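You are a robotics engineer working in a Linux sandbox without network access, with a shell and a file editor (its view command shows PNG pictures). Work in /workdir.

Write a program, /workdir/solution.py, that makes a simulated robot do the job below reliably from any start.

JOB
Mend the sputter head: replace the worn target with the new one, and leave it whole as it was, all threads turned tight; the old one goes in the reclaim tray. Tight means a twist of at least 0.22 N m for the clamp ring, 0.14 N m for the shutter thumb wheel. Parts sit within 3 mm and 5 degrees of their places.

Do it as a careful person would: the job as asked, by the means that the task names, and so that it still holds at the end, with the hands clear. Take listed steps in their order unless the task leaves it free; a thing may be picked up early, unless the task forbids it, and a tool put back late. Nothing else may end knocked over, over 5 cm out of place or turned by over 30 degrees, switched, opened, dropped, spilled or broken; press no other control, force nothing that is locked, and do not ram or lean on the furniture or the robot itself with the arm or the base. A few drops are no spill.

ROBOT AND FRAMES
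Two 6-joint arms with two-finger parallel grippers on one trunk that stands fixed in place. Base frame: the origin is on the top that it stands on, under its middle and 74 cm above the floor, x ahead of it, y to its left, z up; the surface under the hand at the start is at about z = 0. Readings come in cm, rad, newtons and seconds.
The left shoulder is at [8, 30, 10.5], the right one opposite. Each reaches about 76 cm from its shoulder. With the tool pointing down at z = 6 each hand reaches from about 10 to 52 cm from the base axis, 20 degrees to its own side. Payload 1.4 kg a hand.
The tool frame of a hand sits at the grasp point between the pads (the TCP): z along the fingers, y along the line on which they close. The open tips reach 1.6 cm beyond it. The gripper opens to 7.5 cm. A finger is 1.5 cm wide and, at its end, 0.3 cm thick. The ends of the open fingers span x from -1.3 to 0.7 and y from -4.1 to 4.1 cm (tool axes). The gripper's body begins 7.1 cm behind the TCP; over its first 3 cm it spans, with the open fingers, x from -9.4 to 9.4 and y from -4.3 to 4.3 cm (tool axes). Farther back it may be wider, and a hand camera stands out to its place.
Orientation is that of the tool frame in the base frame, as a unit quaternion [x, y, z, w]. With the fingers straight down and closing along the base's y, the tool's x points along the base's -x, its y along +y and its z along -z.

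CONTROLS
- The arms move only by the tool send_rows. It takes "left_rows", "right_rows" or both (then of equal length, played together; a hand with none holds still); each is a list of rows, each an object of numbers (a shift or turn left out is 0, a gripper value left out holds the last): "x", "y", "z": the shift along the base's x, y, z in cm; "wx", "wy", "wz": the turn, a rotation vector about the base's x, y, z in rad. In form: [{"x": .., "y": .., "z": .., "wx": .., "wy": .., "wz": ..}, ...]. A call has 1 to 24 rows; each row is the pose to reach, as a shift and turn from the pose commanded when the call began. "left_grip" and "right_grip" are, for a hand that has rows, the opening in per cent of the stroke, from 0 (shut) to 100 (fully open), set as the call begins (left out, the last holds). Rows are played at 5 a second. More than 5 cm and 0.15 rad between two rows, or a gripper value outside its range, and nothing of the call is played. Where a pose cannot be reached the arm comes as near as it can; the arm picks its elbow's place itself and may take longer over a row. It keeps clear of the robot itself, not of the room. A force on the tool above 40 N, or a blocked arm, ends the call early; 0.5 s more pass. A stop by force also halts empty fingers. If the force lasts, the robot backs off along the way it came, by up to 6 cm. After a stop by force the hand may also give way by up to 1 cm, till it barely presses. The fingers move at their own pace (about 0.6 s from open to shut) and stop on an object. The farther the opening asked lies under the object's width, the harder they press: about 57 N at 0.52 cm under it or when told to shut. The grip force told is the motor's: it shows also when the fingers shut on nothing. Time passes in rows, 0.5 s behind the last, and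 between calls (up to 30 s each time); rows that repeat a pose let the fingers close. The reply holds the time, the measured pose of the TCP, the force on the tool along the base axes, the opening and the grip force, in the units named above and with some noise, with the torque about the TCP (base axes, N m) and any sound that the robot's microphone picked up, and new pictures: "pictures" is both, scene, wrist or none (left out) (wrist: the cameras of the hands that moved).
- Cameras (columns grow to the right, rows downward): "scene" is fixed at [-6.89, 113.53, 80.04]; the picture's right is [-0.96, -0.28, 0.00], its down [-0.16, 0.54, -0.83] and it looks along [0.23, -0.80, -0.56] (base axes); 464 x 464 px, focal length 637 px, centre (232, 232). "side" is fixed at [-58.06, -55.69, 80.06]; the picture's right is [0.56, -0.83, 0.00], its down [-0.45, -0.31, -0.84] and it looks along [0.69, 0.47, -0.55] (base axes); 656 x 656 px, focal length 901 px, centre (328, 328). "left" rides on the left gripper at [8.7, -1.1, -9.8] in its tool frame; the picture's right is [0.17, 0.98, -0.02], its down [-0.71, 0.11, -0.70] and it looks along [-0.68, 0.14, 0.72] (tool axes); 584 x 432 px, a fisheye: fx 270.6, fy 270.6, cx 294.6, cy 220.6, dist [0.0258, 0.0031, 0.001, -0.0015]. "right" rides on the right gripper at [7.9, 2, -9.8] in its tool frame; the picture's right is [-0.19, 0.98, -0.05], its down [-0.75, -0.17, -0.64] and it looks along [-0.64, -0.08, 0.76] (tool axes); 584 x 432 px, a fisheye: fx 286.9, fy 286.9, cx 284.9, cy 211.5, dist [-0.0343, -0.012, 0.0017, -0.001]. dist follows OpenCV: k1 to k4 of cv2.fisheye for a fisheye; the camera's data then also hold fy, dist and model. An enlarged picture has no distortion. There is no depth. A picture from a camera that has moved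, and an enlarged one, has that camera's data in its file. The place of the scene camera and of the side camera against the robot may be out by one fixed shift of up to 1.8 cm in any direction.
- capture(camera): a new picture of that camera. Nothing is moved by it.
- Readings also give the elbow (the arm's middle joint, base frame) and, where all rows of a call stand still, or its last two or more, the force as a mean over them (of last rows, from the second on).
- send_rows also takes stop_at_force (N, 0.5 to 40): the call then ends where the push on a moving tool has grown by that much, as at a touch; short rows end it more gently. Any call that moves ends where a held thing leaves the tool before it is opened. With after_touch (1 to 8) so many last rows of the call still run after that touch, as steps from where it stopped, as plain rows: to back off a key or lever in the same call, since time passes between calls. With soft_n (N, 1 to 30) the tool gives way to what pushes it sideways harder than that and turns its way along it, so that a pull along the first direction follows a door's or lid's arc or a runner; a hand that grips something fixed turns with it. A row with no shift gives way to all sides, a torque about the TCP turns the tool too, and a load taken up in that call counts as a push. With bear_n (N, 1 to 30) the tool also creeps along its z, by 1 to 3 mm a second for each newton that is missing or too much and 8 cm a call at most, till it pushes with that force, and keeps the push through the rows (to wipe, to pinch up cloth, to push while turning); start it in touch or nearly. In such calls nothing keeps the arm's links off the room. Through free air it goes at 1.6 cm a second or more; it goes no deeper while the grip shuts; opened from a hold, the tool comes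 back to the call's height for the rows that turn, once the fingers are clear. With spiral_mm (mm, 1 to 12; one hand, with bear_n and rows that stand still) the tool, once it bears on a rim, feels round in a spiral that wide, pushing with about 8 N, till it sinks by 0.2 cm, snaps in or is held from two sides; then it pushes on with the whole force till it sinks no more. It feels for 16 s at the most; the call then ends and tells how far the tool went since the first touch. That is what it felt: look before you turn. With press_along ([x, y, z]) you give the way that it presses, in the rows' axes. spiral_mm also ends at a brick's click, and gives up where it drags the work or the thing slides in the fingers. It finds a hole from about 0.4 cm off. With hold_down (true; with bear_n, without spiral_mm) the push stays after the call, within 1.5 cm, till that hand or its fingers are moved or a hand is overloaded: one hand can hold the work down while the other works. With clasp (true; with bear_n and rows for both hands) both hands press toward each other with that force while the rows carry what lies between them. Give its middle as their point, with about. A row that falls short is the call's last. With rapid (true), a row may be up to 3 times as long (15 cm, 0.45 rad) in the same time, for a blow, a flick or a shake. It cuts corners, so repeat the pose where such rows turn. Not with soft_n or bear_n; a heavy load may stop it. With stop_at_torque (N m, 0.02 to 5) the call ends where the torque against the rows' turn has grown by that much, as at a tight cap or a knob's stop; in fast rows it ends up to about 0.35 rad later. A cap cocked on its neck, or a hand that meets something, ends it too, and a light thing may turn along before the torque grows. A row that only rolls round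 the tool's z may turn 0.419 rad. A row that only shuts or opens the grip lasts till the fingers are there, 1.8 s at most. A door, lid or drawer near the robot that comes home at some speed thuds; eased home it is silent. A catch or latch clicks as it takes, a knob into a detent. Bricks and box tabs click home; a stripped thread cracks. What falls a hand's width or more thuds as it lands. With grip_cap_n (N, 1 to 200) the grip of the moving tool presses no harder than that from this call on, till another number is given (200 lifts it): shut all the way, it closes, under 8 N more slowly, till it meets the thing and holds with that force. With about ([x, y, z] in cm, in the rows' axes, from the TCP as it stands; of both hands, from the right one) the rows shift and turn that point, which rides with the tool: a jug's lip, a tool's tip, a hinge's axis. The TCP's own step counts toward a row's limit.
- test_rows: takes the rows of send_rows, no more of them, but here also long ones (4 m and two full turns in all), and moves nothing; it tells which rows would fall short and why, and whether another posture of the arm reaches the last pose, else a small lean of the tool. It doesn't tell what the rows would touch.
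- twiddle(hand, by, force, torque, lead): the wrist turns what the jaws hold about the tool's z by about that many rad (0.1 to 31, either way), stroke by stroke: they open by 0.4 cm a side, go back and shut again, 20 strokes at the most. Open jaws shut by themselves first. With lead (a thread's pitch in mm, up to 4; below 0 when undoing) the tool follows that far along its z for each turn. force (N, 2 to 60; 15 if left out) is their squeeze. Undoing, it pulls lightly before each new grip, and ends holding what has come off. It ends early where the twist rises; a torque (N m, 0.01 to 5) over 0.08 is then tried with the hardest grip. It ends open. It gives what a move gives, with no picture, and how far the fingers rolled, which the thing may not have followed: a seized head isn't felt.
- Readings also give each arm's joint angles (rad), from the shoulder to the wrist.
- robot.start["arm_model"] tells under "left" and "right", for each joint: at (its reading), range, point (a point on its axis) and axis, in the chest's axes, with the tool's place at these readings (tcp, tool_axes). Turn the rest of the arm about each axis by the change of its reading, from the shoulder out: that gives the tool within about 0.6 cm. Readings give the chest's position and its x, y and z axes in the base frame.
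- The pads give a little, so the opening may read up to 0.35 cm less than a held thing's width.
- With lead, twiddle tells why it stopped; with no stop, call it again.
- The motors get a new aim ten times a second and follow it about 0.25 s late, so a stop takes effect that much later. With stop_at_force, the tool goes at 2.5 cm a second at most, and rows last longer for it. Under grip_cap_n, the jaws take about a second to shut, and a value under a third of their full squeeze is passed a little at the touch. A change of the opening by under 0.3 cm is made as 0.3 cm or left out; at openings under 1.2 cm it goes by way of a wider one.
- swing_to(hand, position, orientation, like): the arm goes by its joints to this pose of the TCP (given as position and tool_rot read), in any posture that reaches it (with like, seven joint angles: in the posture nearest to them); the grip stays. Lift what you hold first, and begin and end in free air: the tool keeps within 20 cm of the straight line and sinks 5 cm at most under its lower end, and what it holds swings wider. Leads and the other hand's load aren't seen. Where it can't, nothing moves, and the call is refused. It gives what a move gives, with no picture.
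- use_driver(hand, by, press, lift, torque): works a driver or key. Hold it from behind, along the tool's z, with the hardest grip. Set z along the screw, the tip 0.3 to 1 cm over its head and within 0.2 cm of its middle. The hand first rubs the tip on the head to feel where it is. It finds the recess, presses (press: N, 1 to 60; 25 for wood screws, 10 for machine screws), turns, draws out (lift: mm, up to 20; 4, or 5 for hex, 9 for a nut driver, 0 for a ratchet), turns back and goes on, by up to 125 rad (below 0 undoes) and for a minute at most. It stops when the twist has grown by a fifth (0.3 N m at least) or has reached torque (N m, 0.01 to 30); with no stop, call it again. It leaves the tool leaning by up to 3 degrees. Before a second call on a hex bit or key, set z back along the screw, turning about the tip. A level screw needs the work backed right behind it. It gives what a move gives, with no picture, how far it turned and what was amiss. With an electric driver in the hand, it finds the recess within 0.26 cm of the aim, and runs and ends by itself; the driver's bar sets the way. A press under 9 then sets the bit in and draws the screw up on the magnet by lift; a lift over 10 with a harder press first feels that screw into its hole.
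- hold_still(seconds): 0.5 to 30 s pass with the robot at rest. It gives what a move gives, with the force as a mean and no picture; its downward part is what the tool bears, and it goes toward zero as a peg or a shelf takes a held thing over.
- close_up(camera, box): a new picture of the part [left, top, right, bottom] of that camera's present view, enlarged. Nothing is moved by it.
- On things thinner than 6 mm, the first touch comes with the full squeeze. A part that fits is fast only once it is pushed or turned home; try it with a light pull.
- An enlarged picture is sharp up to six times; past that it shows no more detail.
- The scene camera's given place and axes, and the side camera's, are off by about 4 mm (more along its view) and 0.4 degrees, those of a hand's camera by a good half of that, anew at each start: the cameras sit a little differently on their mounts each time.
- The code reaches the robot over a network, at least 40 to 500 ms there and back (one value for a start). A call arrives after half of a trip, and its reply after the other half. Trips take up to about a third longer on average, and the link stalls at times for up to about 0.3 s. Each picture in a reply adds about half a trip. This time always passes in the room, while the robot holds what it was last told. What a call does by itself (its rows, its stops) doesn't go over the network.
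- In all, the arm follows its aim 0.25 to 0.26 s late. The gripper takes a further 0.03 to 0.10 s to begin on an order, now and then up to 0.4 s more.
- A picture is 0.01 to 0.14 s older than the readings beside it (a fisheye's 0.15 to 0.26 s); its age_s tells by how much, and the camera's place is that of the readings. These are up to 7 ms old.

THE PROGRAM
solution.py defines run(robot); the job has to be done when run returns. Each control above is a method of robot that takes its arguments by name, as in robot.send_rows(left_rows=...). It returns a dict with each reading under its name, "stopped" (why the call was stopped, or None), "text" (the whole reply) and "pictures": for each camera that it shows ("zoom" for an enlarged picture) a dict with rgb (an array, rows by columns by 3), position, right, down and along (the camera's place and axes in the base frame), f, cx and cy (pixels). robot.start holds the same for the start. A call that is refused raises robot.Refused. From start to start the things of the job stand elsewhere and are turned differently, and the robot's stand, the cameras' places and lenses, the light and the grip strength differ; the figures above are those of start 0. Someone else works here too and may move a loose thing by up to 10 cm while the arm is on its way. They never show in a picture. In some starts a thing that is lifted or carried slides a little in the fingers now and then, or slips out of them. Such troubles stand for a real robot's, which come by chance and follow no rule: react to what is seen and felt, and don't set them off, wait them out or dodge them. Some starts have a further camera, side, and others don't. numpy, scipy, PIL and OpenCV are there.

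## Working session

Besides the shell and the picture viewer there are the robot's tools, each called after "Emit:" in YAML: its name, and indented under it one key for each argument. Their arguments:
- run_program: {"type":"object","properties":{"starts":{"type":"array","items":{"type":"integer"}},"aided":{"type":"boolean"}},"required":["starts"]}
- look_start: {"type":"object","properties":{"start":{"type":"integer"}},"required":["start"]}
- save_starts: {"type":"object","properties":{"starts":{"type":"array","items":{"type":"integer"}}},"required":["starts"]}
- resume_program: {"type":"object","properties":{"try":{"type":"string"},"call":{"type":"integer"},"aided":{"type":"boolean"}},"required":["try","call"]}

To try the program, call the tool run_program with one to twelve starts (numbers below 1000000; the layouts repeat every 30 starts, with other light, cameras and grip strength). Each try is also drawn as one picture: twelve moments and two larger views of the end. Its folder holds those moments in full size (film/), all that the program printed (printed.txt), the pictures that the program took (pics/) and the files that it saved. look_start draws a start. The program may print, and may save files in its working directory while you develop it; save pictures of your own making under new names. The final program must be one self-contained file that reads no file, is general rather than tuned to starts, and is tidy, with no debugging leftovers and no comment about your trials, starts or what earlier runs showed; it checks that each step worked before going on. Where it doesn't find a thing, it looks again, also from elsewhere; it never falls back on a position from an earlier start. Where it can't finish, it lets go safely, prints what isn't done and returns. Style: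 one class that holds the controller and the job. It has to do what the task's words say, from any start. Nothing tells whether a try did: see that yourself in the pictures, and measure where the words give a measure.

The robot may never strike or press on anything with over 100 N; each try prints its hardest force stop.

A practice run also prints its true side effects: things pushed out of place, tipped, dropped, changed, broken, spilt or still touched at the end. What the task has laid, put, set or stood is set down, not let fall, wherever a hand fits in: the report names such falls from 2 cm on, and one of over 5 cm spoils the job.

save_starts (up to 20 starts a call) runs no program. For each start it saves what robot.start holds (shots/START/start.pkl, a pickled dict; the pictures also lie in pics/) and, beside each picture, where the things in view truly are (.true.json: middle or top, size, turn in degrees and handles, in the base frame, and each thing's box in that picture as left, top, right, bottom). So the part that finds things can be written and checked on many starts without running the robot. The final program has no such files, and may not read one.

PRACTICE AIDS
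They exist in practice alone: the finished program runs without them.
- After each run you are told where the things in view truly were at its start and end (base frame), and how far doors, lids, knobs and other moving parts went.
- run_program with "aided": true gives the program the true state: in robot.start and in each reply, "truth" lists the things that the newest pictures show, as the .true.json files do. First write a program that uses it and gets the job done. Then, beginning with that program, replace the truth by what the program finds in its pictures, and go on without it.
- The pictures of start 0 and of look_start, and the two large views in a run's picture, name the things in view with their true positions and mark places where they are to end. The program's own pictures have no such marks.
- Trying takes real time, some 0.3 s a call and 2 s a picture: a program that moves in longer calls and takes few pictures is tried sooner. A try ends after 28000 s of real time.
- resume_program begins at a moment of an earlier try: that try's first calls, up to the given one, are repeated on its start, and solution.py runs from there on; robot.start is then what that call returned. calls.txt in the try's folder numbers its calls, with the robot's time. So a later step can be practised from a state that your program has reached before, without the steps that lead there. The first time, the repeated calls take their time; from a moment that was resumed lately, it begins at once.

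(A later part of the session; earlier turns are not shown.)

Emit:
run_program:
  starts: [96,120,121,122,123,127,130,144,145,147,141,146]
  aided: true

```text
start 96: the program ran to its end; ended at 852 s after 537 calls; force stops 0; side effects: none; picture: runs/026_start96/film.png
truly, at the start (base frame, cm): head flange middle [19.5, 4.3, 6.1], turned -139.0 degrees; new target middle [11.7, 43.6, 1.1], turned 99.0 degrees; aperture ring middle [19.5, 4.3, 7.2], turned -139.0 degrees; shutter middle [17.7, 2.7, 9.2], turned -139.0 degrees; friction collar middle [14.7, 0.2, 10.6], turned -139.0 degrees; cathode shield middle [19.5, 4.3, 4.1], turned -139.0 degrees; shutter thumb wheel middle [14.7, 0.2, 11.8], turned -139.0 degrees; spu scrap top [19.4, -17.9, 0.1], turned -97.0 degrees; leaflet middle [40.4, 26.8, 12.5], turned -76.0 degrees; orange duster middle [43.3, -16.3, 1.8], its own corners [[41.7, -14.7, -0.2], [45.0, -25.1, 0.0], [36.5, -12.0, 0.8], [42.6, -5.8, -0.2]], 18% lying open; reclaim tray middle [19.4, -17.9, 0.9], turned -97.0 degrees; spares board middle [14.8, 45.3, 0.1], turned -78.0 degrees; jar lid middle [69.1, 19.2, 8.3], turned 48.0 degrees; sample jar middle [69.1, 19.2, 4.2], turned 48.0 degrees
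truly, at the end (base frame, cm): head flange middle [19.5, 4.3, 6.1], turned -140.0 degrees; new target middle [19.5, 4.2, 5.2], turned 18.0 degrees; aperture ring middle [19.5, 4.3, 7.2], turned -100.0 degrees; shutter middle [17.7, 2.7, 9.2], turned -140.0 degrees; friction collar middle [14.6, 0.2, 10.6], turned -139.0 degrees; cathode shield middle [19.5, 4.3, 4.1], turned -100.0 degrees; shutter thumb wheel middle [14.7, 0.2, 11.8], turned 64.0 degrees; worn target middle [19.0, -17.1, 0.7], turned -94.0 degrees; spu scrap top [19.4, -17.9, 0.1], turned -97.0 degrees; leaflet middle [40.4, 26.8, 12.5], turned -76.0 degrees; spares board middle [14.8, 45.3, 0.1], turned -78.0 degrees; reclaim tray middle [19.4, -17.9, 0.9], turned -97.0 degrees; orange duster middle [43.3, -16.3, 1.8], its own corners [[41.7, -14.7, -0.2], [45.0, -25.1, 0.0], [36.5, -12.0, 0.8], [42.6, -5.8, -0.2]], 18% lying open
Setback: the left arm fell short.
at 42
DONE 852.3

start 120: the program ran to its end; ended at 843 s after 519 calls; force stops 0; side effects: none; picture: runs/026_start120/film.png
truly, at the start (base frame, cm): head flange middle [26.0, 16.2, 6.0], turned -52.0 degrees; new target middle [27.0, 47.1, 1.4], turned -43.0 degrees; aperture ring middle [26.0, 16.2, 7.0], turned -52.0 degrees; shutter middle [27.4, 14.5, 8.8], turned -52.0 degrees; friction collar middle [29.6, 11.7, 10.1], turned -52.0 degrees; cathode shield middle [26.0, 16.2, 4.1], turned -52.0 degrees; shutter thumb wheel middle [29.6, 11.6, 11.2], turned -52.0 degrees; spu scrap top [21.7, -12.3, 0.4], turned -79.0 degrees; orange duster middle [36.6, -24.6, 2.1], its own corners [[35.8, -22.5, 0.1], [34.6, -33.4, 0.3], [32.1, -17.9, 1.1], [40.2, -14.6, 0.1]], 18% lying open; leaflet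 middle [49.2, 16.6, 13.1], turned -103.0 degrees; spares board middle [31.5, 46.9, 0.4], turned -105.0 degrees; reclaim tray middle [21.7, -12.3, 1.2], turned -79.0 degrees; jar lid middle [68.4, -8.4, 8.0], turned 54.0 degrees; sample jar middle [68.4, -8.4, 4.2], turned 54.0 degrees; code reader book-in key middle [79.2, 13.8, 2.9], slid to -0.0 (shut 0.0, open 0.3)
truly, at the end (base frame, cm): head flange middle [26.0, 16.2, 6.0], turned -53.0 degrees; aperture ring middle [26.0, 16.2, 7.0], turned -33.0 degrees; shutter middle [27.4, 14.5, 8.8], turned -53.0 degrees; friction collar middle [29.5, 11.5, 10.1], turned -48.0 degrees; cathode shield middle [26.0, 16.2, 4.1], turned -34.0 degrees; shutter thumb wheel middle [29.6, 11.6, 11.2], turned -171.0 degrees; worn target middle [21.9, -12.4, 1.0], turned -81.0 degrees; spu scrap top [21.7, -12.3, 0.4], turned -79.0 degrees; spares board middle [31.5, 46.9, 0.4], turned -105.0 degrees; orange duster middle [36.6, -24.6, 2.1], its own corners [[35.8, -22.5, 0.1], [34.6, -33.4, 0.3], [32.1, -17.9, 1.1], [40.2, -14.6, 0.1]], 18% lying open; reclaim tray middle [21.7, -12.3, 1.2], turned -79.0 degrees; leaflet middle [49.2, 16.6, 13.1], turned -103.0 degrees
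truly, parts that move: code reader book-in key slides from 0 (shut) to 3 (open) mm: -0 at the start, -0 to -0 on the way, -0 at the end
DONE 842.5

start 121: the program ran to its end; ended at 904 s after 566 calls; force stops 0; side effects: none; picture: runs/026_start121/film.png
truly, at the start (base frame, cm): head flange middle [15.7, 9.9, 5.9], turned -57.0 degrees; new target middle [9.5, 44.2, 0.7], turned 138.0 degrees; aperture ring middle [15.7, 9.9, 6.9], turned -57.0 degrees; shutter middle [17.0, 7.8, 8.9], turned -57.0 degrees; friction collar middle [19.2, 4.5, 10.3], turned -57.0 degrees; cathode shield middle [15.7, 9.9, 3.8], turned -57.0 degrees; shutter thumb wheel middle [19.2, 4.5, 11.5], turned -57.0 degrees; spu scrap top [21.7, -13.5, -0.3], turned -63.0 degrees; leaflet middle [36.9, 31.2, 12.3], turned -70.0 degrees; orange duster middle [50.0, -17.4, 1.4], its own corners [[48.4, -15.9, -0.6], [51.9, -26.2, -0.4], [43.1, -13.3, 0.5], [49.1, -6.9, -0.6]], 18% lying open; reclaim tray middle [21.7, -13.5, 0.5], turned -63.0 degrees; spares board middle [10.9, 44.5, -0.3], turned -115.0 degrees; jar lid middle [73.1, 18.2, 8.2], turned 59.0 degrees
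truly, at the end (base frame, cm): head flange middle [15.7, 9.8, 5.9], turned -58.0 degrees; new target middle [15.7, 9.9, 4.9], turned 39.0 degrees; aperture ring middle [15.7, 9.9, 6.9], turned -56.0 degrees; shutter middle [17.0, 7.8, 9.0], turned -58.0 degrees; friction collar middle [19.1, 4.4, 10.3], turned -84.0 degrees; clamp ring middle [15.7, 9.8, 4.8], turned -5.0 degrees; cathode shield middle [15.7, 9.8, 3.8], turned -57.0 degrees; shutter thumb wheel middle [19.1, 4.4, 11.5], turned -12.0 degrees; worn target middle [21.8, -13.5, 0.4], turned -68.0 degrees; spu scrap top [21.7, -13.5, -0.3], turned -63.0 degrees; leaflet middle [36.9, 31.2, 12.3], turned -70.0 degrees; spares board middle [10.9, 44.5, -0.3], turned -115.0 degrees; reclaim tray middle [21.7, -13.5, 0.5], turned -63.0 degrees; orange duster middle [50.0, -17.4, 1.4], its own corners [[48.4, -15.9, -0.6], [51.9, -26.2, -0.4], [43.1, -13.3, 0.5], [49.1, -6.9, -0.6]], 18% lying open
DONE 903.7

start 122: the program ran to its end; ended at 775 s after 524 calls; force stops 0; side effects: none; picture: runs/026_start122/film.png
truly, at the start (base frame, cm): head flange middle [24.4, 10.7, 5.4], turned -78.0 degrees; new target middle [33.9, 37.1, 0.5], turned -32.0 degrees; aperture ring middle [24.4, 10.7, 6.4], turned -78.0 degrees; shutter middle [24.9, 8.5, 8.4], turned -78.0 degrees; friction collar middle [25.7, 4.8, 9.7], turned -78.0 degrees; cathode shield middle [24.4, 10.7, 3.4], turned -78.0 degrees; shutter thumb wheel middle [25.7, 4.7, 10.9], turned -78.0 degrees; spu scrap top [21.3, -9.4, -0.5], turned -129.0 degrees; orange duster middle [40.6, -30.2, 1.2], its own corners [[39.8, -28.1, -0.8], [38.6, -39.0, -0.6], [36.0, -23.6, 0.2], [44.1, -20.3, -0.8]], 18% lying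 open; spares board middle [32.1, 38.8, -0.5], turned -110.0 degrees; leaflet middle [48.1, 5.1, 11.9], turned -93.0 degrees; reclaim tray middle [21.3, -9.4, 0.3], turned -129.0 degrees; jar lid middle [75.1, -12.6, 8.0], turned -31.0 degrees; sample jar middle [75.1, -12.6, 3.8], turned -31.0 degrees
truly, at the end (base frame, cm): head flange middle [24.4, 10.7, 5.4], turned -78.0 degrees; new target middle [24.5, 10.7, 4.5], turned -121.0 degrees; aperture ring middle [24.4, 10.7, 6.4], turned -57.0 degrees; shutter middle [25.0, 8.5, 8.4], turned -79.0 degrees; friction collar middle [25.7, 4.7, 9.7], turned -86.0 degrees; cathode shield middle [24.4, 10.7, 3.4], turned -57.0 degrees; shutter thumb wheel middle [25.7, 4.7, 10.9], turned 36.0 degrees; worn target middle [21.3, -9.6, 0.1], turned -80.0 degrees; spu scrap top [21.3, -9.4, -0.5], turned -129.0 degrees; spares board middle [32.1, 38.8, -0.5], turned -110.0 degrees; orange duster middle [40.6, -30.2, 1.2], its own corners [[39.8, -28.1, -0.8], [38.6, -39.0, -0.6], [36.0, -23.6, 0.2], [44.1, -20.3, -0.8]], 18% lying open; reclaim tray middle [21.3, -9.4, 0.3], turned -129.0 degrees; leaflet middle [48.1, 5.1, 11.9], turned -93.0 degrees
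DONE 775.0

start 123: the program ran to its end; ended at 820 s after 555 calls; force stops 0; side effects: none; picture: runs/026_start123/film.png
truly, at the start (base frame, cm): head flange middle [17.5, 10.9, 5.9], turned -162.0 degrees; new target middle [19.9, 41.2, 0.6], turned -19.0 degrees; aperture ring middle [17.5, 10.9, 7.1], turned -162.0 degrees; shutter middle [15.1, 10.1, 9.2], turned -162.0 degrees; friction collar middle [11.2, 8.9, 10.6], turned -162.0 degrees; cathode shield middle [17.5, 10.9, 3.8], turned -162.0 degrees; shutter thumb wheel middle [11.1, 8.9, 11.9], turned -162.0 degrees; spu scrap top [16.8, -18.1, -0.5], turned -64.0 degrees; orange duster middle [44.9, -27.8, 1.2], its own corners [[43.6, -26.0, -0.8], [45.3, -36.8, -0.6], [38.8, -22.6, 0.3], [45.8, -17.3, -0.8]], 18% lying open; leaflet middle [49.8, 13.8, 11.6], turned -89.0 degrees; spares board middle [23.1, 36.6, -0.5], turned -89.0 degrees; reclaim tray middle [16.8, -18.1, 0.3], turned -64.0 degrees; code reader book-in key middle [76.1, 20.3, 2.0], slid to -0.0 (shut 0.0, open 0.3); jar lid middle [71.8, 4.3, 7.3], turned 73.0 degrees; sample jar middle [71.8, 4.3, 3.4], turned 73.0 degrees
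truly, at the end (base frame, cm): head flange middle [17.4, 10.9, 5.9], turned -163.0 degrees; new target middle [17.4, 10.9, 5.0], turned -145.0 degrees; aperture ring middle [17.4, 10.9, 7.1], turned -167.0 degrees; shutter middle [15.0, 10.1, 9.2], turned -163.0 degrees; friction collar middle [11.0, 9.0, 10.6], turned -147.0 degrees; cathode shield middle [17.4, 10.9, 3.8], turned -163.0 degrees; shutter thumb wheel middle [11.1, 8.9, 11.9], turned -127.0 degrees; worn target middle [17.0, -18.0, 0.2], turned 174.0 degrees; spu scrap top [16.8, -18.1, -0.5], turned -64.0 degrees; spares board middle [23.1, 36.6, -0.5], turned -89.0 degrees; reclaim tray middle [16.8, -18.1, 0.3], turned -64.0 degrees; orange duster middle [44.9, -27.8, 1.2], its own corners [[43.6, -26.0, -0.8], [45.3, -36.8, -0.6], [38.8, -22.6, 0.3], [45.8, -17.3, -0.8]], 18% lying open; leaflet middle [49.8, 13.8, 11.6], turned -89.0 degrees
truly, parts that move: code reader book-in key slides from 0 (shut) to 3 (open) mm: -0 at the start, -0 to -0 on the way, -0 at the end
Setback: stopped in row 6 (left hand): the held thing left the tool; the commanded pose is now the measured one.
at 158
DONE 820.1

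start 127: the program ran to its end; ended at 776 s after 508 calls; force stops 0; side effects: none; picture: runs/026_start127/film.png
truly, at the start (base frame, cm): head flange middle [15.1, -13.8, 5.5], turned -150.0 degrees; new target middle [19.1, 18.7, 0.7], turned 39.0 degrees; aperture ring middle [15.1, -13.8, 6.5], turned -150.0 degrees; shutter middle [13.2, -15.0, 8.4], turned -150.0 degrees; friction collar middle [10.0, -16.8, 9.7], turned -150.0 degrees; cathode shield middle [15.1, -13.8, 3.5], turned -150.0 degrees; shutter thumb wheel middle [9.9, -16.9, 10.8], turned -150.0 degrees; spu scrap top [23.7, -39.7, -0.3], turned -87.0 degrees; reclaim tray middle [23.7, -39.7, 0.5], turned -87.0 degrees; orange duster middle [43.0, -45.3, 1.4], its own corners [[41.8, -43.5, -0.6], [43.2, -54.4, -0.4], [37.1, -39.9, 0.5], [44.2, -34.9, -0.6]], 18% lying open; spares board middle [19.3, 20.0, -0.3], turned -72.0 degrees; leaflet middle [43.3, -6.0, 12.1], turned -78.0 degrees; fitted case middle [47.7, 33.7, -20.8], turned -101.0 degrees; sample jar middle [68.5, -25.9, 3.7], turned -20.0 degrees
truly, at the end (base frame, cm): head flange middle [15.1, -13.8, 5.5], turned -150.0 degrees; new target middle [15.1, -13.8, 4.6], turned -27.0 degrees; aperture ring middle [15.1, -13.9, 6.5], turned -150.0 degrees; shutter middle [13.2, -15.0, 8.4], turned -150.0 degrees; friction collar middle [9.9, -16.8, 9.7], turned -143.0 degrees; cathode shield middle [15.1, -13.8, 3.5], turned -149.0 degrees; shutter thumb wheel middle [9.9, -16.9, 10.8], turned -149.0 degrees; worn target middle [23.8, -40.1, 0.3], turned 112.0 degrees; spu scrap top [23.7, -39.7, -0.3], turned -87.0 degrees; reclaim tray middle [23.7, -39.7, 0.5], turned -87.0 degrees;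 spares board middle [19.3, 20.0, -0.3], turned -72.0 degrees; orange duster middle [43.0, -45.3, 1.4], its own corners [[41.8, -43.5, -0.6], [43.2, -54.4, -0.4], [37.1, -39.9, 0.5], [44.2, -34.9, -0.6]], 18% lying open; leaflet middle [43.3, -6.0, 12.1], turned -78.0 degrees
DONE 776.3

start 130: the program ran to its end; ended at 842 s after 545 calls; force stops 0; side effects: none; picture: runs/026_start130/film.png
truly, at the start (base frame, cm): head flange middle [20.0, -3.0, 5.8], turned -72.0 degrees; new target middle [13.9, 19.3, 0.3], turned 136.0 degrees; aperture ring middle [20.0, -3.0, 6.8], turned -72.0 degrees; shutter middle [20.7, -5.2, 8.7], turned -72.0 degrees; friction collar middle [21.8, -8.7, 10.0], turned -72.0 degrees; cathode shield middle [20.0, -3.0, 3.8], turned -72.0 degrees; shutter thumb wheel middle [21.8, -8.8, 11.1], turned -72.0 degrees; spu scrap top [26.8, -40.8, 0.0], turned -109.0 degrees; reclaim tray middle [26.8, -40.8, 0.8], turned -109.0 degrees; leaflet middle [44.3, -9.3, 12.1], turned -80.0 degrees; orange duster middle [52.8, -45.2, 1.7], its own corners [[51.2, -43.6, -0.2], [54.7, -54.0, -0.1], [45.9, -41.1, 0.8], [51.9, -34.7, -0.3]], 18% lying open; spares board middle [17.2, 11.7, 0.0], turned -53.0 degrees; code reader cord middle [78.0, 43.2, 6.6]; code reader plug middle [77.8, 45.4, 19.6], turned 13.0 degrees
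truly, at the end (base frame, cm): head flange middle [20.0, -3.1, 5.8], turned -72.0 degrees; new target middle [20.0, -3.0, 4.9], turned 50.0 degrees; aperture ring middle [19.9, -3.0, 6.8], turned -75.0 degrees; shutter middle [20.7, -5.2, 8.7], turned -73.0 degrees; friction collar middle [21.8, -8.8, 10.0], turned -79.0 degrees; clamp ring middle [20.0, -3.1, 4.8], turned 78.0 degrees; cathode shield middle [20.0, -3.1, 3.8], turned -77.0 degrees; shutter thumb wheel middle [21.8, -8.8, 11.1], turned 142.0 degrees; worn target middle [26.6, -41.0, 0.7], turned -170.0 degrees; spu scrap top [26.8, -40.8, 0.0], turned -109.0 degrees; reclaim tray middle [26.8, -40.8, 0.8], turned -109.0 degrees; spares board middle [17.2, 11.7, 0.0], turned -53.0 degrees; leaflet middle [44.3, -9.3, 12.1], turned -80.0 degrees; orange duster middle [52.8, -45.2, 1.7], its own corners [[51.2, -43.6, -0.2], [54.7, -54.0, -0.1], [45.9, -41.1, 0.8], [51.9, -34.7, -0.3]], 18% lying open
Setback: the new target isn't where it was.
at 236
DONE 842.0

start 144: the program ran to its end; ended at 942 s after 526 calls; force stops 0; side effects: none; picture: runs/026_start144/film.png
truly, at the start (base frame, cm): head flange middle [26.3, 14.1, 6.1], turned -67.0 degrees; new target middle [30.7, 44.8, 1.1], turned 124.0 degrees; aperture ring middle [26.3, 14.1, 7.2], turned -67.0 degrees; shutter middle [27.3, 11.9, 9.2], turned -67.0 degrees; friction collar middle [28.8, 8.3, 10.6], turned -67.0 degrees; cathode shield middle [26.3, 14.1, 4.1], turned -67.0 degrees; shutter thumb wheel middle [28.8, 8.3, 11.8], turned -67.0 degrees; spu scrap top [19.6, -9.0, 0.0], turned -85.0 degrees; orange duster middle [38.4, -20.1, 1.7], its own corners [[37.5, -18.1, -0.2], [37.0, -29.0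, -0.1], [33.5, -13.7, 0.8], [41.4, -10.0, -0.3]], 18% lying open; leaflet middle [48.1, 10.6, 11.9], turned -94.0 degrees; spares board middle [33.9, 47.6, 0.0], turned -84.0 degrees; reclaim tray middle [19.6, -9.0, 0.8], turned -85.0 degrees; jar lid middle [66.8, 2.0, 7.8], turned 11.0 degrees; sample jar middle [66.8, 2.0, 3.9], turned 11.0 degrees; code reader book-in key middle [78.7, 20.7, 2.6], slid to -0.0 (shut 0.0, open 0.3)
truly, at the end (base frame, cm): head flange middle [26.3, 14.1, 6.1], turned -67.0 degrees; new target middle [26.3, 14.2, 5.2], turned 38.0 degrees; aperture ring middle [26.3, 14.1, 7.2], turned -87.0 degrees; shutter middle [27.3, 11.9, 9.2], turned -68.0 degrees; friction collar middle [28.7, 8.2, 10.6], turned -55.0 degrees; cathode shield middle [26.3, 14.1, 4.1], turned -87.0 degrees; shutter thumb wheel middle [28.8, 8.3, 11.8], turned -102.0 degrees; worn target middle [19.7, -8.9, 0.7], turned -77.0 degrees; spu scrap top [19.6, -9.0, 0.0], turned -85.0 degrees; spares board middle [33.9, 47.6, 0.0], turned -84.0 degrees; orange duster middle [38.4, -20.1, 1.7], its own corners [[37.5, -18.1, -0.2], [37.0, -29.0, -0.1], [33.5, -13.7, 0.8], [41.4, -10.0, -0.3]], 18% lying open; reclaim tray middle [19.6, -9.0, 0.8], turned -85.0 degrees; leaflet middle [48.1, 10.6, 11.9], turned -94.0 degrees
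truly, parts that move: code reader book-in key slides from 0 (shut) to 3 (open) mm: -0 at the start, -0 to -0 on the way, -0 at the end
DONE 941.7

start 145: the program ran to its end; ended at 840 s after 539 calls; force stops 0; side effects: none; picture: runs/026_start145/film.png
truly, at the start (base frame, cm): head flange middle [27.7, 16.8, 6.0], turned -132.0 degrees; new target middle [26.0, 37.6, 1.1], turned 60.0 degrees; aperture ring middle [27.7, 16.8, 7.0], turned -132.0 degrees; shutter middle [26.2, 15.1, 8.9], turned -132.0 degrees; friction collar middle [23.6, 12.3, 10.3], turned -132.0 degrees; cathode shield middle [27.7, 16.8, 4.0], turned -132.0 degrees; shutter thumb wheel middle [23.6, 12.2, 11.4], turned -132.0 degrees; spu scrap top [18.8, -14.5, 0.1], turned -123.0 degrees; orange duster middle [43.9, -26.4, 1.8], its own corners [[42.7, -24.5, -0.2], [43.5, -35.4, 0.0], [38.2, -20.7, 0.8], [45.7, -16.0, -0.2]], 18% lying open; leaflet middle [51.7, 16.4, 12.9], turned -96.0 degrees; spares board middle [24.0, 40.8, 0.1], turned -86.0 degrees; reclaim tray middle [18.8, -14.5, 0.8], turned -123.0 degrees; code reader book-in key middle [79.0, 18.9, 2.6], slid to -0.0 (shut 0.0, open 0.3); jar lid middle [71.3, 1.1, 8.1], turned 19.0 degrees; sample jar middle [71.3, 1.1, 4.1], turned 19.0 degrees
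truly, at the end (base frame, cm): head flange middle [27.6, 16.9, 6.0], turned -132.0 degrees; new target middle [27.6, 16.8, 5.1], turned 12.0 degrees; aperture ring middle [27.7, 16.8, 7.0], turned -124.0 degrees; shutter middle [26.1, 15.1, 8.9], turned -133.0 degrees; friction collar middle [23.5, 12.4, 10.3], turned -128.0 degrees; cathode shield middle [27.6, 16.9, 4.0], turned -124.0 degrees; shutter thumb wheel middle [23.5, 12.3, 11.4], turned -128.0 degrees; worn target middle [18.7, -14.5, 0.7], turned -171.0 degrees; spu scrap top [18.8, -14.5, 0.1], turned -123.0 degrees; spares board middle [24.0, 40.8, 0.1], turned -86.0 degrees; orange duster middle [43.9, -26.4, 1.8], its own corners [[42.7, -24.5, -0.2], [43.5, -35.4, 0.0], [38.2, -20.7, 0.8], [45.7, -16.0, -0.2]], 18% lying open; reclaim tray middle [18.8, -14.5, 0.8], turned -123.0 degrees; leaflet middle [51.7, 16.4, 12.9], turned -96.0 degrees
truly, parts that move: code reader book-in key slides from 0 (shut) to 3 (open) mm: -0 at the start, -0 to -0 on the way, -0 at the end
DONE 840.1

start 147: the program ran to its end; ended at 763 s after 500 calls; force stops 0; side effects: none; picture: runs/026_start147/film.png
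truly, at the start (base frame, cm): head flange middle [26.1, 6.5, 5.5], turned -97.0 degrees; new target middle [27.6, 37.5, 0.6], turned 159.0 degrees; aperture ring middle [26.1, 6.5, 6.5], turned -97.0 degrees; shutter middle [25.8, 4.2, 8.5], turned -97.0 degrees; friction collar middle [25.3, 0.4, 9.8], turned -97.0 degrees; cathode shield middle [26.1, 6.5, 3.5], turned -97.0 degrees; shutter thumb wheel middle [25.3, 0.3, 11.0], turned -97.0 degrees; spu scrap top [24.0, -13.3, -0.4], turned -63.0 degrees; orange duster middle [37.0, -30.4, 1.3], its own corners [[36.1, -28.3, -0.7], [35.2, -39.2, -0.5], [32.3, -23.8, 0.3], [40.3, -20.3, -0.7]], 18% lying open; spares board middle [27.9, 39.5, -0.4], turned -101.0 degrees; leaflet middle [50.1, 11.3, 11.5], turned -94.0 degrees; reclaim tray middle [24.0, -13.3, 0.4], turned -63.0 degrees; jar lid middle [74.5, -8.7, 7.2], turned -12.0 degrees; sample jar middle [74.5, -8.7, 3.4], turned -12.0 degrees; code reader book-in key middle [78.5, 9.2, 2.1], slid to -0.0 (shut 0.0, open 0.3)
truly, at the end (base frame, cm): head flange middle [26.1, 6.5, 5.5], turned -97.0 degrees; new target middle [26.1, 6.4, 4.6], turned 112.0 degrees; aperture ring middle [26.1, 6.5, 6.5], turned -95.0 degrees; shutter middle [25.8, 4.2, 8.5], turned -98.0 degrees; friction collar middle [25.2, 0.3, 9.8], turned -105.0 degrees; clamp ring middle [26.1, 6.5, 4.5], turned 49.0 degrees; cathode shield middle [26.1, 6.5, 3.5], turned -95.0 degrees; shutter thumb wheel middle [25.3, 0.3, 11.0], turned -12.0 degrees; worn target middle [24.0, -13.4, 0.2], turned -141.0 degrees; spu scrap top [24.0, -13.3, -0.4], turned -63.0 degrees; spares board middle [27.9, 39.5, -0.4], turned -101.0 degrees; orange duster middle [37.0, -30.4, 1.3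], its own corners [[36.1, -28.3, -0.7], [35.2, -39.2, -0.5], [32.3, -23.8, 0.3], [40.3, -20.3, -0.7]], 18% lying open; reclaim tray middle [24.0, -13.3, 0.4], turned -63.0 degrees; leaflet middle [50.1, 11.3, 11.5], turned -94.0 degrees
truly, parts that move: code reader book-in key slides from 0 (shut) to 3 (open) mm: -0 at the start, -0 to -0 on the way, -0 at the end
DONE 763.2

start 141: the program ran to its end; ended at 839 s after 542 calls; force stops 0; side effects: none; picture: runs/026_start141/film.png
truly, at the start (base frame, cm): head flange middle [22.9, 12.0, 6.2], turned -37.0 degrees; new target middle [11.4, 41.6, 0.7], turned -160.0 degrees; aperture ring middle [22.9, 12.0, 7.3], turned -37.0 degrees; shutter middle [24.9, 10.6, 9.4], turned -37.0 degrees; friction collar middle [28.1, 8.2, 10.8], turned -37.0 degrees; cathode shield middle [22.9, 12.0, 4.1], turned -37.0 degrees; shutter thumb wheel middle [28.1, 8.1, 12.0], turned -37.0 degrees; spu scrap top [31.4, -5.3, 0.0], turned -109.0 degrees; leaflet middle [43.5, 23.9, 12.4], turned -80.0 degrees; orange duster middle [49.7, -20.2, 1.7], its own corners [[48.2, -18.6, -0.3], [51.2, -29.1, -0.1], [43.0, -15.8, 0.8], [49.3, -9.7, -0.3]], 18% lying open; spares board middle [17.9, 43.7, 0.0], turned -94.0 degrees; reclaim tray middle [31.4, -5.3, 0.8], turned -109.0 degrees; jar lid middle [70.7, 12.1, 8.7], turned 1.0 degrees
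truly, at the end (base frame, cm): head flange middle [22.9, 12.0, 6.2], turned -37.0 degrees; new target middle [22.9, 12.0, 5.3], turned 56.0 degrees; aperture ring middle [22.9, 12.0, 7.3], turned -37.0 degrees; shutter middle [24.9, 10.6, 9.4], turned -38.0 degrees; friction collar middle [28.0, 8.1, 10.8], turned -42.0 degrees; cathode shield middle [22.9, 12.0, 4.1], turned -37.0 degrees; shutter thumb wheel middle [28.1, 8.1, 12.0], turned 112.0 degrees; worn target middle [31.6, -5.2, 0.7], turned -41.0 degrees; spu scrap top [31.4, -5.3, 0.0], turned -109.0 degrees; spares board middle [17.9, 43.7, 0.0], turned -94.0 degrees; leaflet middle [43.5, 23.9, 12.4], turned -80.0 degrees; orange duster middle [49.7, -20.2, 1.7], its own corners [[48.2, -18.6, -0.3], [51.2, -29.1, -0.1], [43.0, -15.8, 0.8], [49.3, -9.7, -0.3]], 18% lying open; reclaim tray middle [31.4, -5.3, 0.8], turned -109.0 degrees
Setback: stopped in row 6 (left hand): the held thing left the tool; the commanded pose is now the measured one.
at 209
DONE 838.5

start 146: the program ran to its end; ended at 869 s after 576 calls; force stops 0; side effects: none; picture: runs/026_start146/film.png
truly, at the start (base frame, cm): head flange middle [16.1, 2.2, 5.6], turned -85.0 degrees; new target middle [15.3, 29.0, 0.2], turned 10.0 degrees; aperture ring middle [16.1, 2.2, 6.5], turned -85.0 degrees; shutter middle [16.3, 0.0, 8.4], turned -85.0 degrees; friction collar middle [16.6, -3.6, 9.6], turned -85.0 degrees; cathode shield middle [16.1, 2.2, 3.7], turned -85.0 degrees; shutter thumb wheel middle [16.6, -3.6, 10.7], turned -85.0 degrees; spu scrap top [28.8, -12.0, 0.0], turned -59.0 degrees; orange duster middle [51.2, -25.8, 1.7], its own corners [[49.6, -24.2, -0.3], [53.0,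 -34.6, -0.1], [44.3, -21.6, 0.8], [50.3, -15.3, -0.3]], 18% lying open; leaflet middle [43.2, 19.7, 12.9], turned -78.0 degrees; spares board middle [19.5, 40.3, 0.0], turned -77.0 degrees; reclaim tray middle [28.8, -12.0, 0.8], turned -59.0 degrees
truly, at the end (base frame, cm): head flange middle [16.1, 2.1, 5.6], turned -85.0 degrees; new target middle [16.1, 2.1, 4.7], turned -13.0 degrees; aperture ring middle [16.1, 2.1, 6.5], turned -91.0 degrees; shutter middle [16.4, 0.0, 8.4], turned -87.0 degrees; friction collar middle [16.6, -3.6, 9.6], turned -94.0 degrees; cathode shield middle [16.1, 2.1, 3.7], turned -91.0 degrees; shutter thumb wheel middle [16.6, -3.7, 10.7], turned -25.0 degrees; worn target middle [29.0, -11.4, 0.6], turned -69.0 degrees; spu scrap top [28.8, -12.0, 0.0], turned -59.0 degrees; spares board middle [19.5, 40.3, 0.0], turned -77.0 degrees; leaflet middle [43.2, 19.7, 12.9], turned -78.0 degrees; reclaim tray middle [28.8, -12.0, 0.8], turned -59.0 degrees; orange duster middle [51.2, -25.8, 1.7], its own corners [[49.6, -24.2, -0.3], [53.0, -34.6, -0.1], [44.3, -21.6, 0.8], [50.3, -15.3, -0.3]], 18% lying open
DONE 868.7
```

```bash
cd /workdir && ls && ls src dev keep && wc -l src/*.py && cat dev/build.sh && cat src/00_head.py src/10_model.py src/20_class.py
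```

```text
dev
keep
pics
runs
shots
solution.py
src
start0
v
dev:
__pycache__
a1.py
ba.py
ba2.py
build.sh
ck.py
ctl.py
data.py
dry.sh
ed.py
fake.py
job.py
kin.py
mont.py
sol_dev.py
t1.py
t2.py
t3.py
t4.py
t5.py
t6.py
t7.py
t8.py
t9.py
t_base.py
t_near.py
t_scan.py
turns.py
tw.py
vis.py
wrap.py

keep:
src_v1
v1.py

src:
00_head.py
10_model.py
20_class.py
30_vision.py
40_measure.py
45_plan.py
50_motion.py
60_steps.py
70_find.py
80_job.py
   96 src/00_head.py
   77 src/10_model.py
  154 src/20_class.py
  267 src/30_vision.py
   97 src/40_measure.py
  156 src/45_plan.py
  143 src/50_motion.py
  310 src/60_steps.py
  204 src/70_find.py
  104 src/80_job.py
 1608 total
#!/bin/bash
cd /workdir && cat src/[0-9]*.py > dev/job.py
"""Replace the worn target of the sputter head and build the head up again.

Lengths are in cm and poses are 4 x 4 matrices in the base frame. The arms' readings are
some degrees off, so the hand cameras keep measuring the head's outline and a Kalman filter
learns the joints' offsets, the cameras' mounts and the head's place and size from that.
"""
from types import SimpleNamespace as Record

import cv2
import numpy as np
from scipy.ndimage import binary_fill_holes
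from scipy.spatial import ConvexHull
from scipy.spatial.transform import Rotation


def rot(vector):
    return Rotation.from_rotvec(vector).as_matrix()


def frame(place=(0, 0, 0), turn=(0, 0, 0)):
    """A pose from a place and a rotation vector or matrix."""
    pose = np.eye(4)
    pose[:3, :3] = turn if np.ndim(turn) == 2 else rot(turn)
    pose[:3, 3] = place
    return pose


def apply(pose, points):
    return np.asarray(points, float) @ pose[:3, :3].T + pose[:3, 3]


def nudged(pose, step):
    """The pose shifted by step[:3] and turned about its own origin by step[3:]."""
    return frame(pose[:3, 3] + step[:3], rot(step[3:]) @ pose[:3, :3])


def between(start, end):
    """The step that nudges start to end."""
    turn = Rotation.from_matrix(end[:3, :3] @ start[:3, :3].T).as_rotvec()
    return np.r_[end[:3, 3] - start[:3, 3], turn]


def raised(pose, height):
    return frame((0, 0, height)) @ pose


def swung(pose, point, turn):
    """The pose turned about a point by a rotation vector."""
    return frame(point, turn) @ frame(-np.asarray(point, float)) @ pose


def heading(pose):
    return np.arctan2(pose[1, 0], pose[0, 0])


def tilt(pose):
    return np.arccos(np.clip(pose[2, 2], -1, 1))


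def levelled(pose):
    """The pose stood upright, unless it clearly slants."""
    return pose if tilt(pose) > 0.1 else frame(pose[:3, 3], (0, 0, heading(pose)))


def wrapped(angle):
    return (angle + np.pi) % (2 * np.pi) - np.pi


def smeared(chart, spread):
    return cv2.GaussianBlur(np.float32(chart), (0, 0), spread / MAP_CELL)


def widened(chart, reach):
    cells = 2 * int(reach / MAP_CELL) + 1
    return cv2.dilate(np.float32(chart), cv2.getStructuringElement(cv2.MORPH_ELLIPSE, (cells, cells)))


def depth_in(region):
    """How far each cell of the map lies inside a region."""
    return cv2.distanceTransform(np.uint8(region), cv2.DIST_L2, 5) * MAP_CELL


def tube(radius, low, high, edges="", bore=0.0, x=0.0, y=0.0):
    """An upright ring. Edges that show: t top, b bottom, s sides, i the bore's top."""
    return Record(kind="tube", x=x, y=y, radius=radius, bore=bore, low=low, high=high, edges=edges)


def block(length, width, low, high, edges="", x=0.0):
    """A box along x. Edges that show: t and b lengthwise, e across the top, s upright."""
    return Record(kind="block", x=x, y=0.0, length=length, width=width, low=low, high=high,
                  edges=edges)


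inv = np.linalg.inv
norm = np.linalg.norm

# The head and its parts, for a flange 15 cm across. The post stands on the head's x axis.
POST_X = 6.125
POST_TOP = 12.49
BODY = [
    tube(7.476, 0, 1.135, "ts"), tube(7.33, 1.135, 1.25),
    *[tube(0.41, 1.25, 1.52, "tb", x=6.74 * np.cos(a), y=6.74 * np.sin(a))
      for a in np.radians([60, 120, 180])],
    tube(0.64, 1.25, 8.52, "ts", x=POST_X), block(0.76, 0.76, 8.52, 9.8, "s", x=POST_X),
    tube(0.31, 9.8, 12.3, "s", x=POST_X), tube(0.197, 12.3, POST_TOP, "t", x=POST_X),
    tube(2.492, 1.25, 2.0, "ts"), tube(1.854, 2.065, 4.69, "bs"),
    tube(1.825, 4.69, 5.05, "tsi", 1.714),
]
# Each part: its solids from its own foot up; the (x, z) of that foot on the head; the width that
# the fingers meet; and, above its foot, where the fingertips end and where it comes clear.
PARTS = {
    "thumb wheel": Record(
        shape=[tube(0.9, 0, 0.46, "", 0.33), tube(1.383, 0.46, 1.32, "tbs", 0.33),
               tube(1.27, 1.32, 1.39, "i", 0.33)],
        seat=(POST_X, 10.99), width=2.7, tips=0.3, clear=1.5),
    "friction collar": Record(
        shape=[tube(1.185, 0, 0.9, "tbs", 0.36)],
        seat=(POST_X, 10.07), width=2.3, tips=0.15, clear=2.42),
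    "shutter": Record(
        shape=[tube(1.033, 0, 1.54, "tbs", 0.45), block(2.7, 1.375, 0, 0.26, "tb", x=-2.38),
               tube(2.565, 0, 0.265, "tb", x=-POST_X)],
        seat=(POST_X, 8.525), width=2.03, tips=0.55, clear=3.97),
    "shield": Record(
        shape=[tube(2.813, 0, 5.65, "tbs", 1.49), tube(2.37, 5.725, 6.56, "tsi", 1.49)],
        seat=(0, 1.39), width=5.6, tips=3.9, clear=4.9),
    "clamp ring": Record(
        shape=[tube(2.312, 0, 1.93, "bs", 1.9), tube(2.205, 1.74, 2.045, "ti", 1.418)],
        seat=(0, 4.227), width=4.55, tips=0.6, clear=1.75),
    "worn target": Record(
        shape=[tube(1.625, 0.04, 1.23, "tbs"), tube(1.175, 1.23, 1.28, "t"),
               tube(0.59, 1.23, 1.28, "t")],
        seat=(0, 4.7), width=3.22, tips=0.72, clear=0.37),
    "new target": Record(
        shape=[tube(1.625, 0.085, 1.24, "tbs"), tube(1.59, 1.24, 1.28, "t")],
        seat=(0, 4.7), width=3.22, tips=0.72, clear=0.37),
}
SHUTTER_DROOP = 0.0275
TRAY_FLOOR = 0.4
CARRY_GRIP = 30
ATTEMPTS = 6
# Each thread: its turns at most; the grip (N) to run it; and the torque reading (N m) at which it
# is tight, which lies above the twist asked for by as much as the joints' friction can add.
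THREADS = {"clamp ring": Record(turns=2.6, grip=18, tight=0.42),
           "thumb wheel": Record(turns=3.7, grip=28, tight=0.40)}
PITCH, THREAD_DEPTH = 0.1, 0.4

# The arms: sizes of the links and the joints' ranges, counted from the square posture.
HANDS = ("left", "right")
SHOULDER = {"left": np.array([6.0, 30.0, 10.5]), "right": np.array([6.0, -30.0, 10.5])}
SHOULDER_OUT, UPPER_ARM, FOREARM, WRIST_DROP = 2.0, 26.4, (24.5, 6.0), 7.4
WRIST_IN_TOOL = np.array([-4.4, 0.0, -16.63])
JOINT_LOW = np.array([-2.5, -1.5, -1.15, -3.0, -1.4, -2.02])
JOINT_HIGH = np.array([2.5, 2.0, 1.4, -0.05, 1.4, 2.02])
DOWN = np.diag([-1.0, 1.0, -1.0])
OPEN, EMPTY = 7.5, 0.5
TIP = 1.6
# Cuts through a finger: tool z, rear and front x, inner and outer face from the pad.
FINGER = [(TIP, -0.6, 0.45, 0.0, 0.25), (-1.2, -2.9, 0.65, 0.05, 0.65), (-6.3, -8.5, 1.0, 0.3, 2.5)]

# How far the hand may lean outward, the best first; and (roll, distance) to look at a place from.
LEANS = (0.2, 0.3, 0.1, 0.45, 0.0, -0.15, -0.3, 0.6, -0.45)
LOOKOUTS = ((0, 5), (1.3, 0), (-1.3, 0))
# The scores from which on a fitted outline is likely or sure to be the thing.
LIKELY, SURE = 0.41, 0.52

# The map of the table: the size of a cell, each cell's place, and how high small things lie.
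MAP_CELL = 0.4
MAP = np.stack(np.mgrid[-6:72:MAP_CELL, -70:70:MAP_CELL, :1], -1)[:, :, 0]
CLUTTER_HEIGHT = 4.5
# Colours: weights on the logarithms of red, green and blue, and the least sum.
TINTS = {"blue": ((-1, 0, 1), 0.55), "red": ((1, -1.9, 0.9), 0.2), "gold": ((0, 1, -1), 0.22)}


class SputterHeadJob:
    """Controls both arms and does the repair. A step that can't be done raises RuntimeError."""

    def __init__(self, robot):
        self.robot = robot
        self.reply = robot.start
        self.troubles = (RuntimeError, robot.Refused)
        self.arms = {}
        for index, hand in enumerate(HANDS):
            read = self.read_pose(hand)
            camera = self.view_of(robot.start["pictures"][hand]).pose
            self.arms[hand] = Record(
                read=read, aim=read, mount=inv(read) @ camera, slack=0.0, held=None, hold=None,
                gap=robot.start[hand + "_finger_gap"], first=5 + 18 * index, looks=0, felt=False,
                shortfalls=0)
        # Head (x, y, z, yaw, size), then for each arm: joint offsets, camera mount, local drift.
        self.drift = np.array([0.06] * 3 + [0.0025] * 3)
        arm = np.r_[0.04, 0.012, 0.012, 0.02, 0.06, 0.05, [0.25] * 3, [0.003] * 3, self.drift]
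        self.state = np.r_[0, 0, 0, 0, 1.0, np.zeros(36)]
        self.doubt = np.diag(np.r_[1.5, 1.5, 0.7, 0.1, 0.04, arm, arm] ** 2)
        self.mounted = ["worn target", "clamp ring", "shield", "shutter", "friction collar",
                        "thumb wheel"]
        self.lying = {}
        self.hand = None
        self.tray = np.eye(4)
        self.views = []
        self.free = self.bulk = self.skyline = np.zeros(MAP.shape[:2], np.float32)

    @staticmethod
    def require(condition, trouble):
        if not condition:
            raise RuntimeError(trouble)

    # ---------------------------------------------------------------- kinematics

    @staticmethod
    def forward(hand, joints):
        pose = frame(SHOULDER[hand], (0, 0, joints[0]))
        pose = pose @ frame((SHOULDER_OUT, 0, 0), (0, joints[1], 0))
        pose = pose @ frame((0, 0, UPPER_ARM), (0, joints[2], 0))
        pose = pose @ frame((FOREARM[0], 0, FOREARM[1]), (0, joints[3], 0))
        pose = pose @ frame((0, 0, -WRIST_DROP), (joints[4], 0, 0))
        return pose @ frame(turn=rot((0, 0, joints[5])) @ DOWN) @ frame(-WRIST_IN_TOOL)

    @staticmethod
    def inverse(hand, pose):
        wrist = apply(pose, WRIST_IN_TOOL) - SHOULDER[hand]
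        base = np.arctan2(wrist[1], wrist[0])
        hand_turn = Rotation.from_matrix(rot((0, 0, -base)) @ pose[:3, :3] @ DOWN)
        pitch, side, roll = hand_turn.as_euler("YXZ")
        out = norm(wrist[:2]) + WRIST_DROP * np.sin(pitch) - SHOULDER_OUT
        up = wrist[2] + WRIST_DROP * np.cos(pitch)
        fore = norm(FOREARM)
        cosine = (out ** 2 + up ** 2 - UPPER_ARM ** 2 - fore ** 2) / (2 * UPPER_ARM * fore)
        bend = np.arccos(np.clip(cosine, -1, 1))
        shoulder = np.arctan2(out, up) - np.arctan2(fore * np.sin(bend),
                                                    UPPER_ARM + fore * np.cos(bend))
        elbow = bend - np.arctan2(*FOREARM)
        return np.array([base, shoulder, elbow, pitch - shoulder - elbow, side, roll])

    def offsets(self, hand, state=None):
        """What the joints truly stand at beyond their readings."""
        arm = self.arms[hand]
        state = self.state if state is None else state
        return state[arm.first:arm.first + 6] + [arm.slack, 0, 0, 0, 0, 0]

    def tool(self, hand, state=None, read=None):
        """Where the tool truly is, at the present reading or at another."""
        arm = self.arms[hand]
        state = self.state if state is None else state
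        read = arm.read if read is None else read
        pose = self.forward(hand, self.inverse(hand, read) + self.offsets(hand, state))
        return nudged(pose, state[arm.first + 12:arm.first + 18])

    def camera(self, hand, state=None, read=None):
        """Where the hand's camera truly is."""
        arm = self.arms[hand]
        state = self.state if state is None else state
        mount = nudged(arm.mount, state[arm.first + 6:arm.first + 12])
        return self.tool(hand, state, read) @ mount

    def joints_for(self, hand, pose):
        """The joint readings at which the tool truly has this pose."""
        first = self.arms[hand].first
        drift = self.state[first + 12:first + 18]
        return self.inverse(hand, nudged(pose, -drift)) - self.offsets(hand)

    def reading_for(self, hand, pose):
        return self.forward(hand, self.joints_for(hand, pose))

    def reserve(self, hand, pose):
        """How far the joint nearest to its end is from it; below zero the pose is out of reach."""
        joints = self.joints_for(hand, pose)
        return min(((joints - JOINT_LOW) * (1, 1, 0.5, 1, 1, 1)).min(), (JOINT_HIGH - joints).min())

    @staticmethod
    def outward(hand, pose, shift):
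        """The pose shifted level, away from the shoulder."""
        out = (pose[:3, 3] - SHOULDER[hand]) * (1, 1, 0)
        return frame(shift * out / norm(out)) @ pose

    def eased(self, hand, pose):
        """The pose, leaning outward as much as the wrist needs to get there."""
        axis = np.cross((self.outward(hand, pose, 1) - pose)[:3, 3], (0, 0, 1))
        for _ in range(60):
            joints = self.joints_for(hand, pose)
            excess = max(joints[3] - JOINT_HIGH[3], JOINT_LOW[2] - joints[2])
            if excess <= 0:
                break
            pose = swung(pose, pose[:3, 3], axis * np.clip(0.6 * excess, 0.002, 0.03))
        return pose

    @staticmethod
    def hand_pose(tips, yaw, lean):
        """The tool pose with the fingertips at tips and the camera on the side of yaw."""
        turn = rot((0, 0, yaw + np.pi)) @ rot((0, -lean, 0)) @ DOWN
        return frame(tips, turn) @ frame((0, 0, -TIP))

    # ---------------------------------------------------------------- the head

    def head(self, state=None):
        state = self.state if state is None else state
        return frame(state[:3], (0, 0, state[3]))

    @property
    def size(self):
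        return self.state[4]

    def seat(self, name):
        """The pose of a part in its place on the head."""
        x, z = PARTS[name].seat
        return self.head() @ frame((x * self.size, 0, z * self.size))

    def head_shape(self, but=None):
        """The solids of the head with the parts that are on it now."""
        shape = list(BODY)
        for name in [name for name in self.mounted if name != but]:
            x, z = PARTS[name].seat
            for solid in PARTS[name].shape:
                lift = z + (SHUTTER_DROOP * solid.x if name == "shutter" else 0)
                shape.append(Record(**{**vars(solid), "x": solid.x + x, "low": solid.low + lift,
                                       "high": solid.high + lift}))
        return shape

    @staticmethod
    def finger_shape(gap):
        shape = []
        for side in (-1, 1):
            cuts = [[(x, side * (gap / 2 + face), z) for x in (rear, front) for face in faces]
                    for z, rear, front, *faces in FINGER]
            shape += [Record(kind="hull", planes=ConvexHull(low + high).equations)
                      for low, high in zip(cuts, cuts[1:])]
        return shape
```

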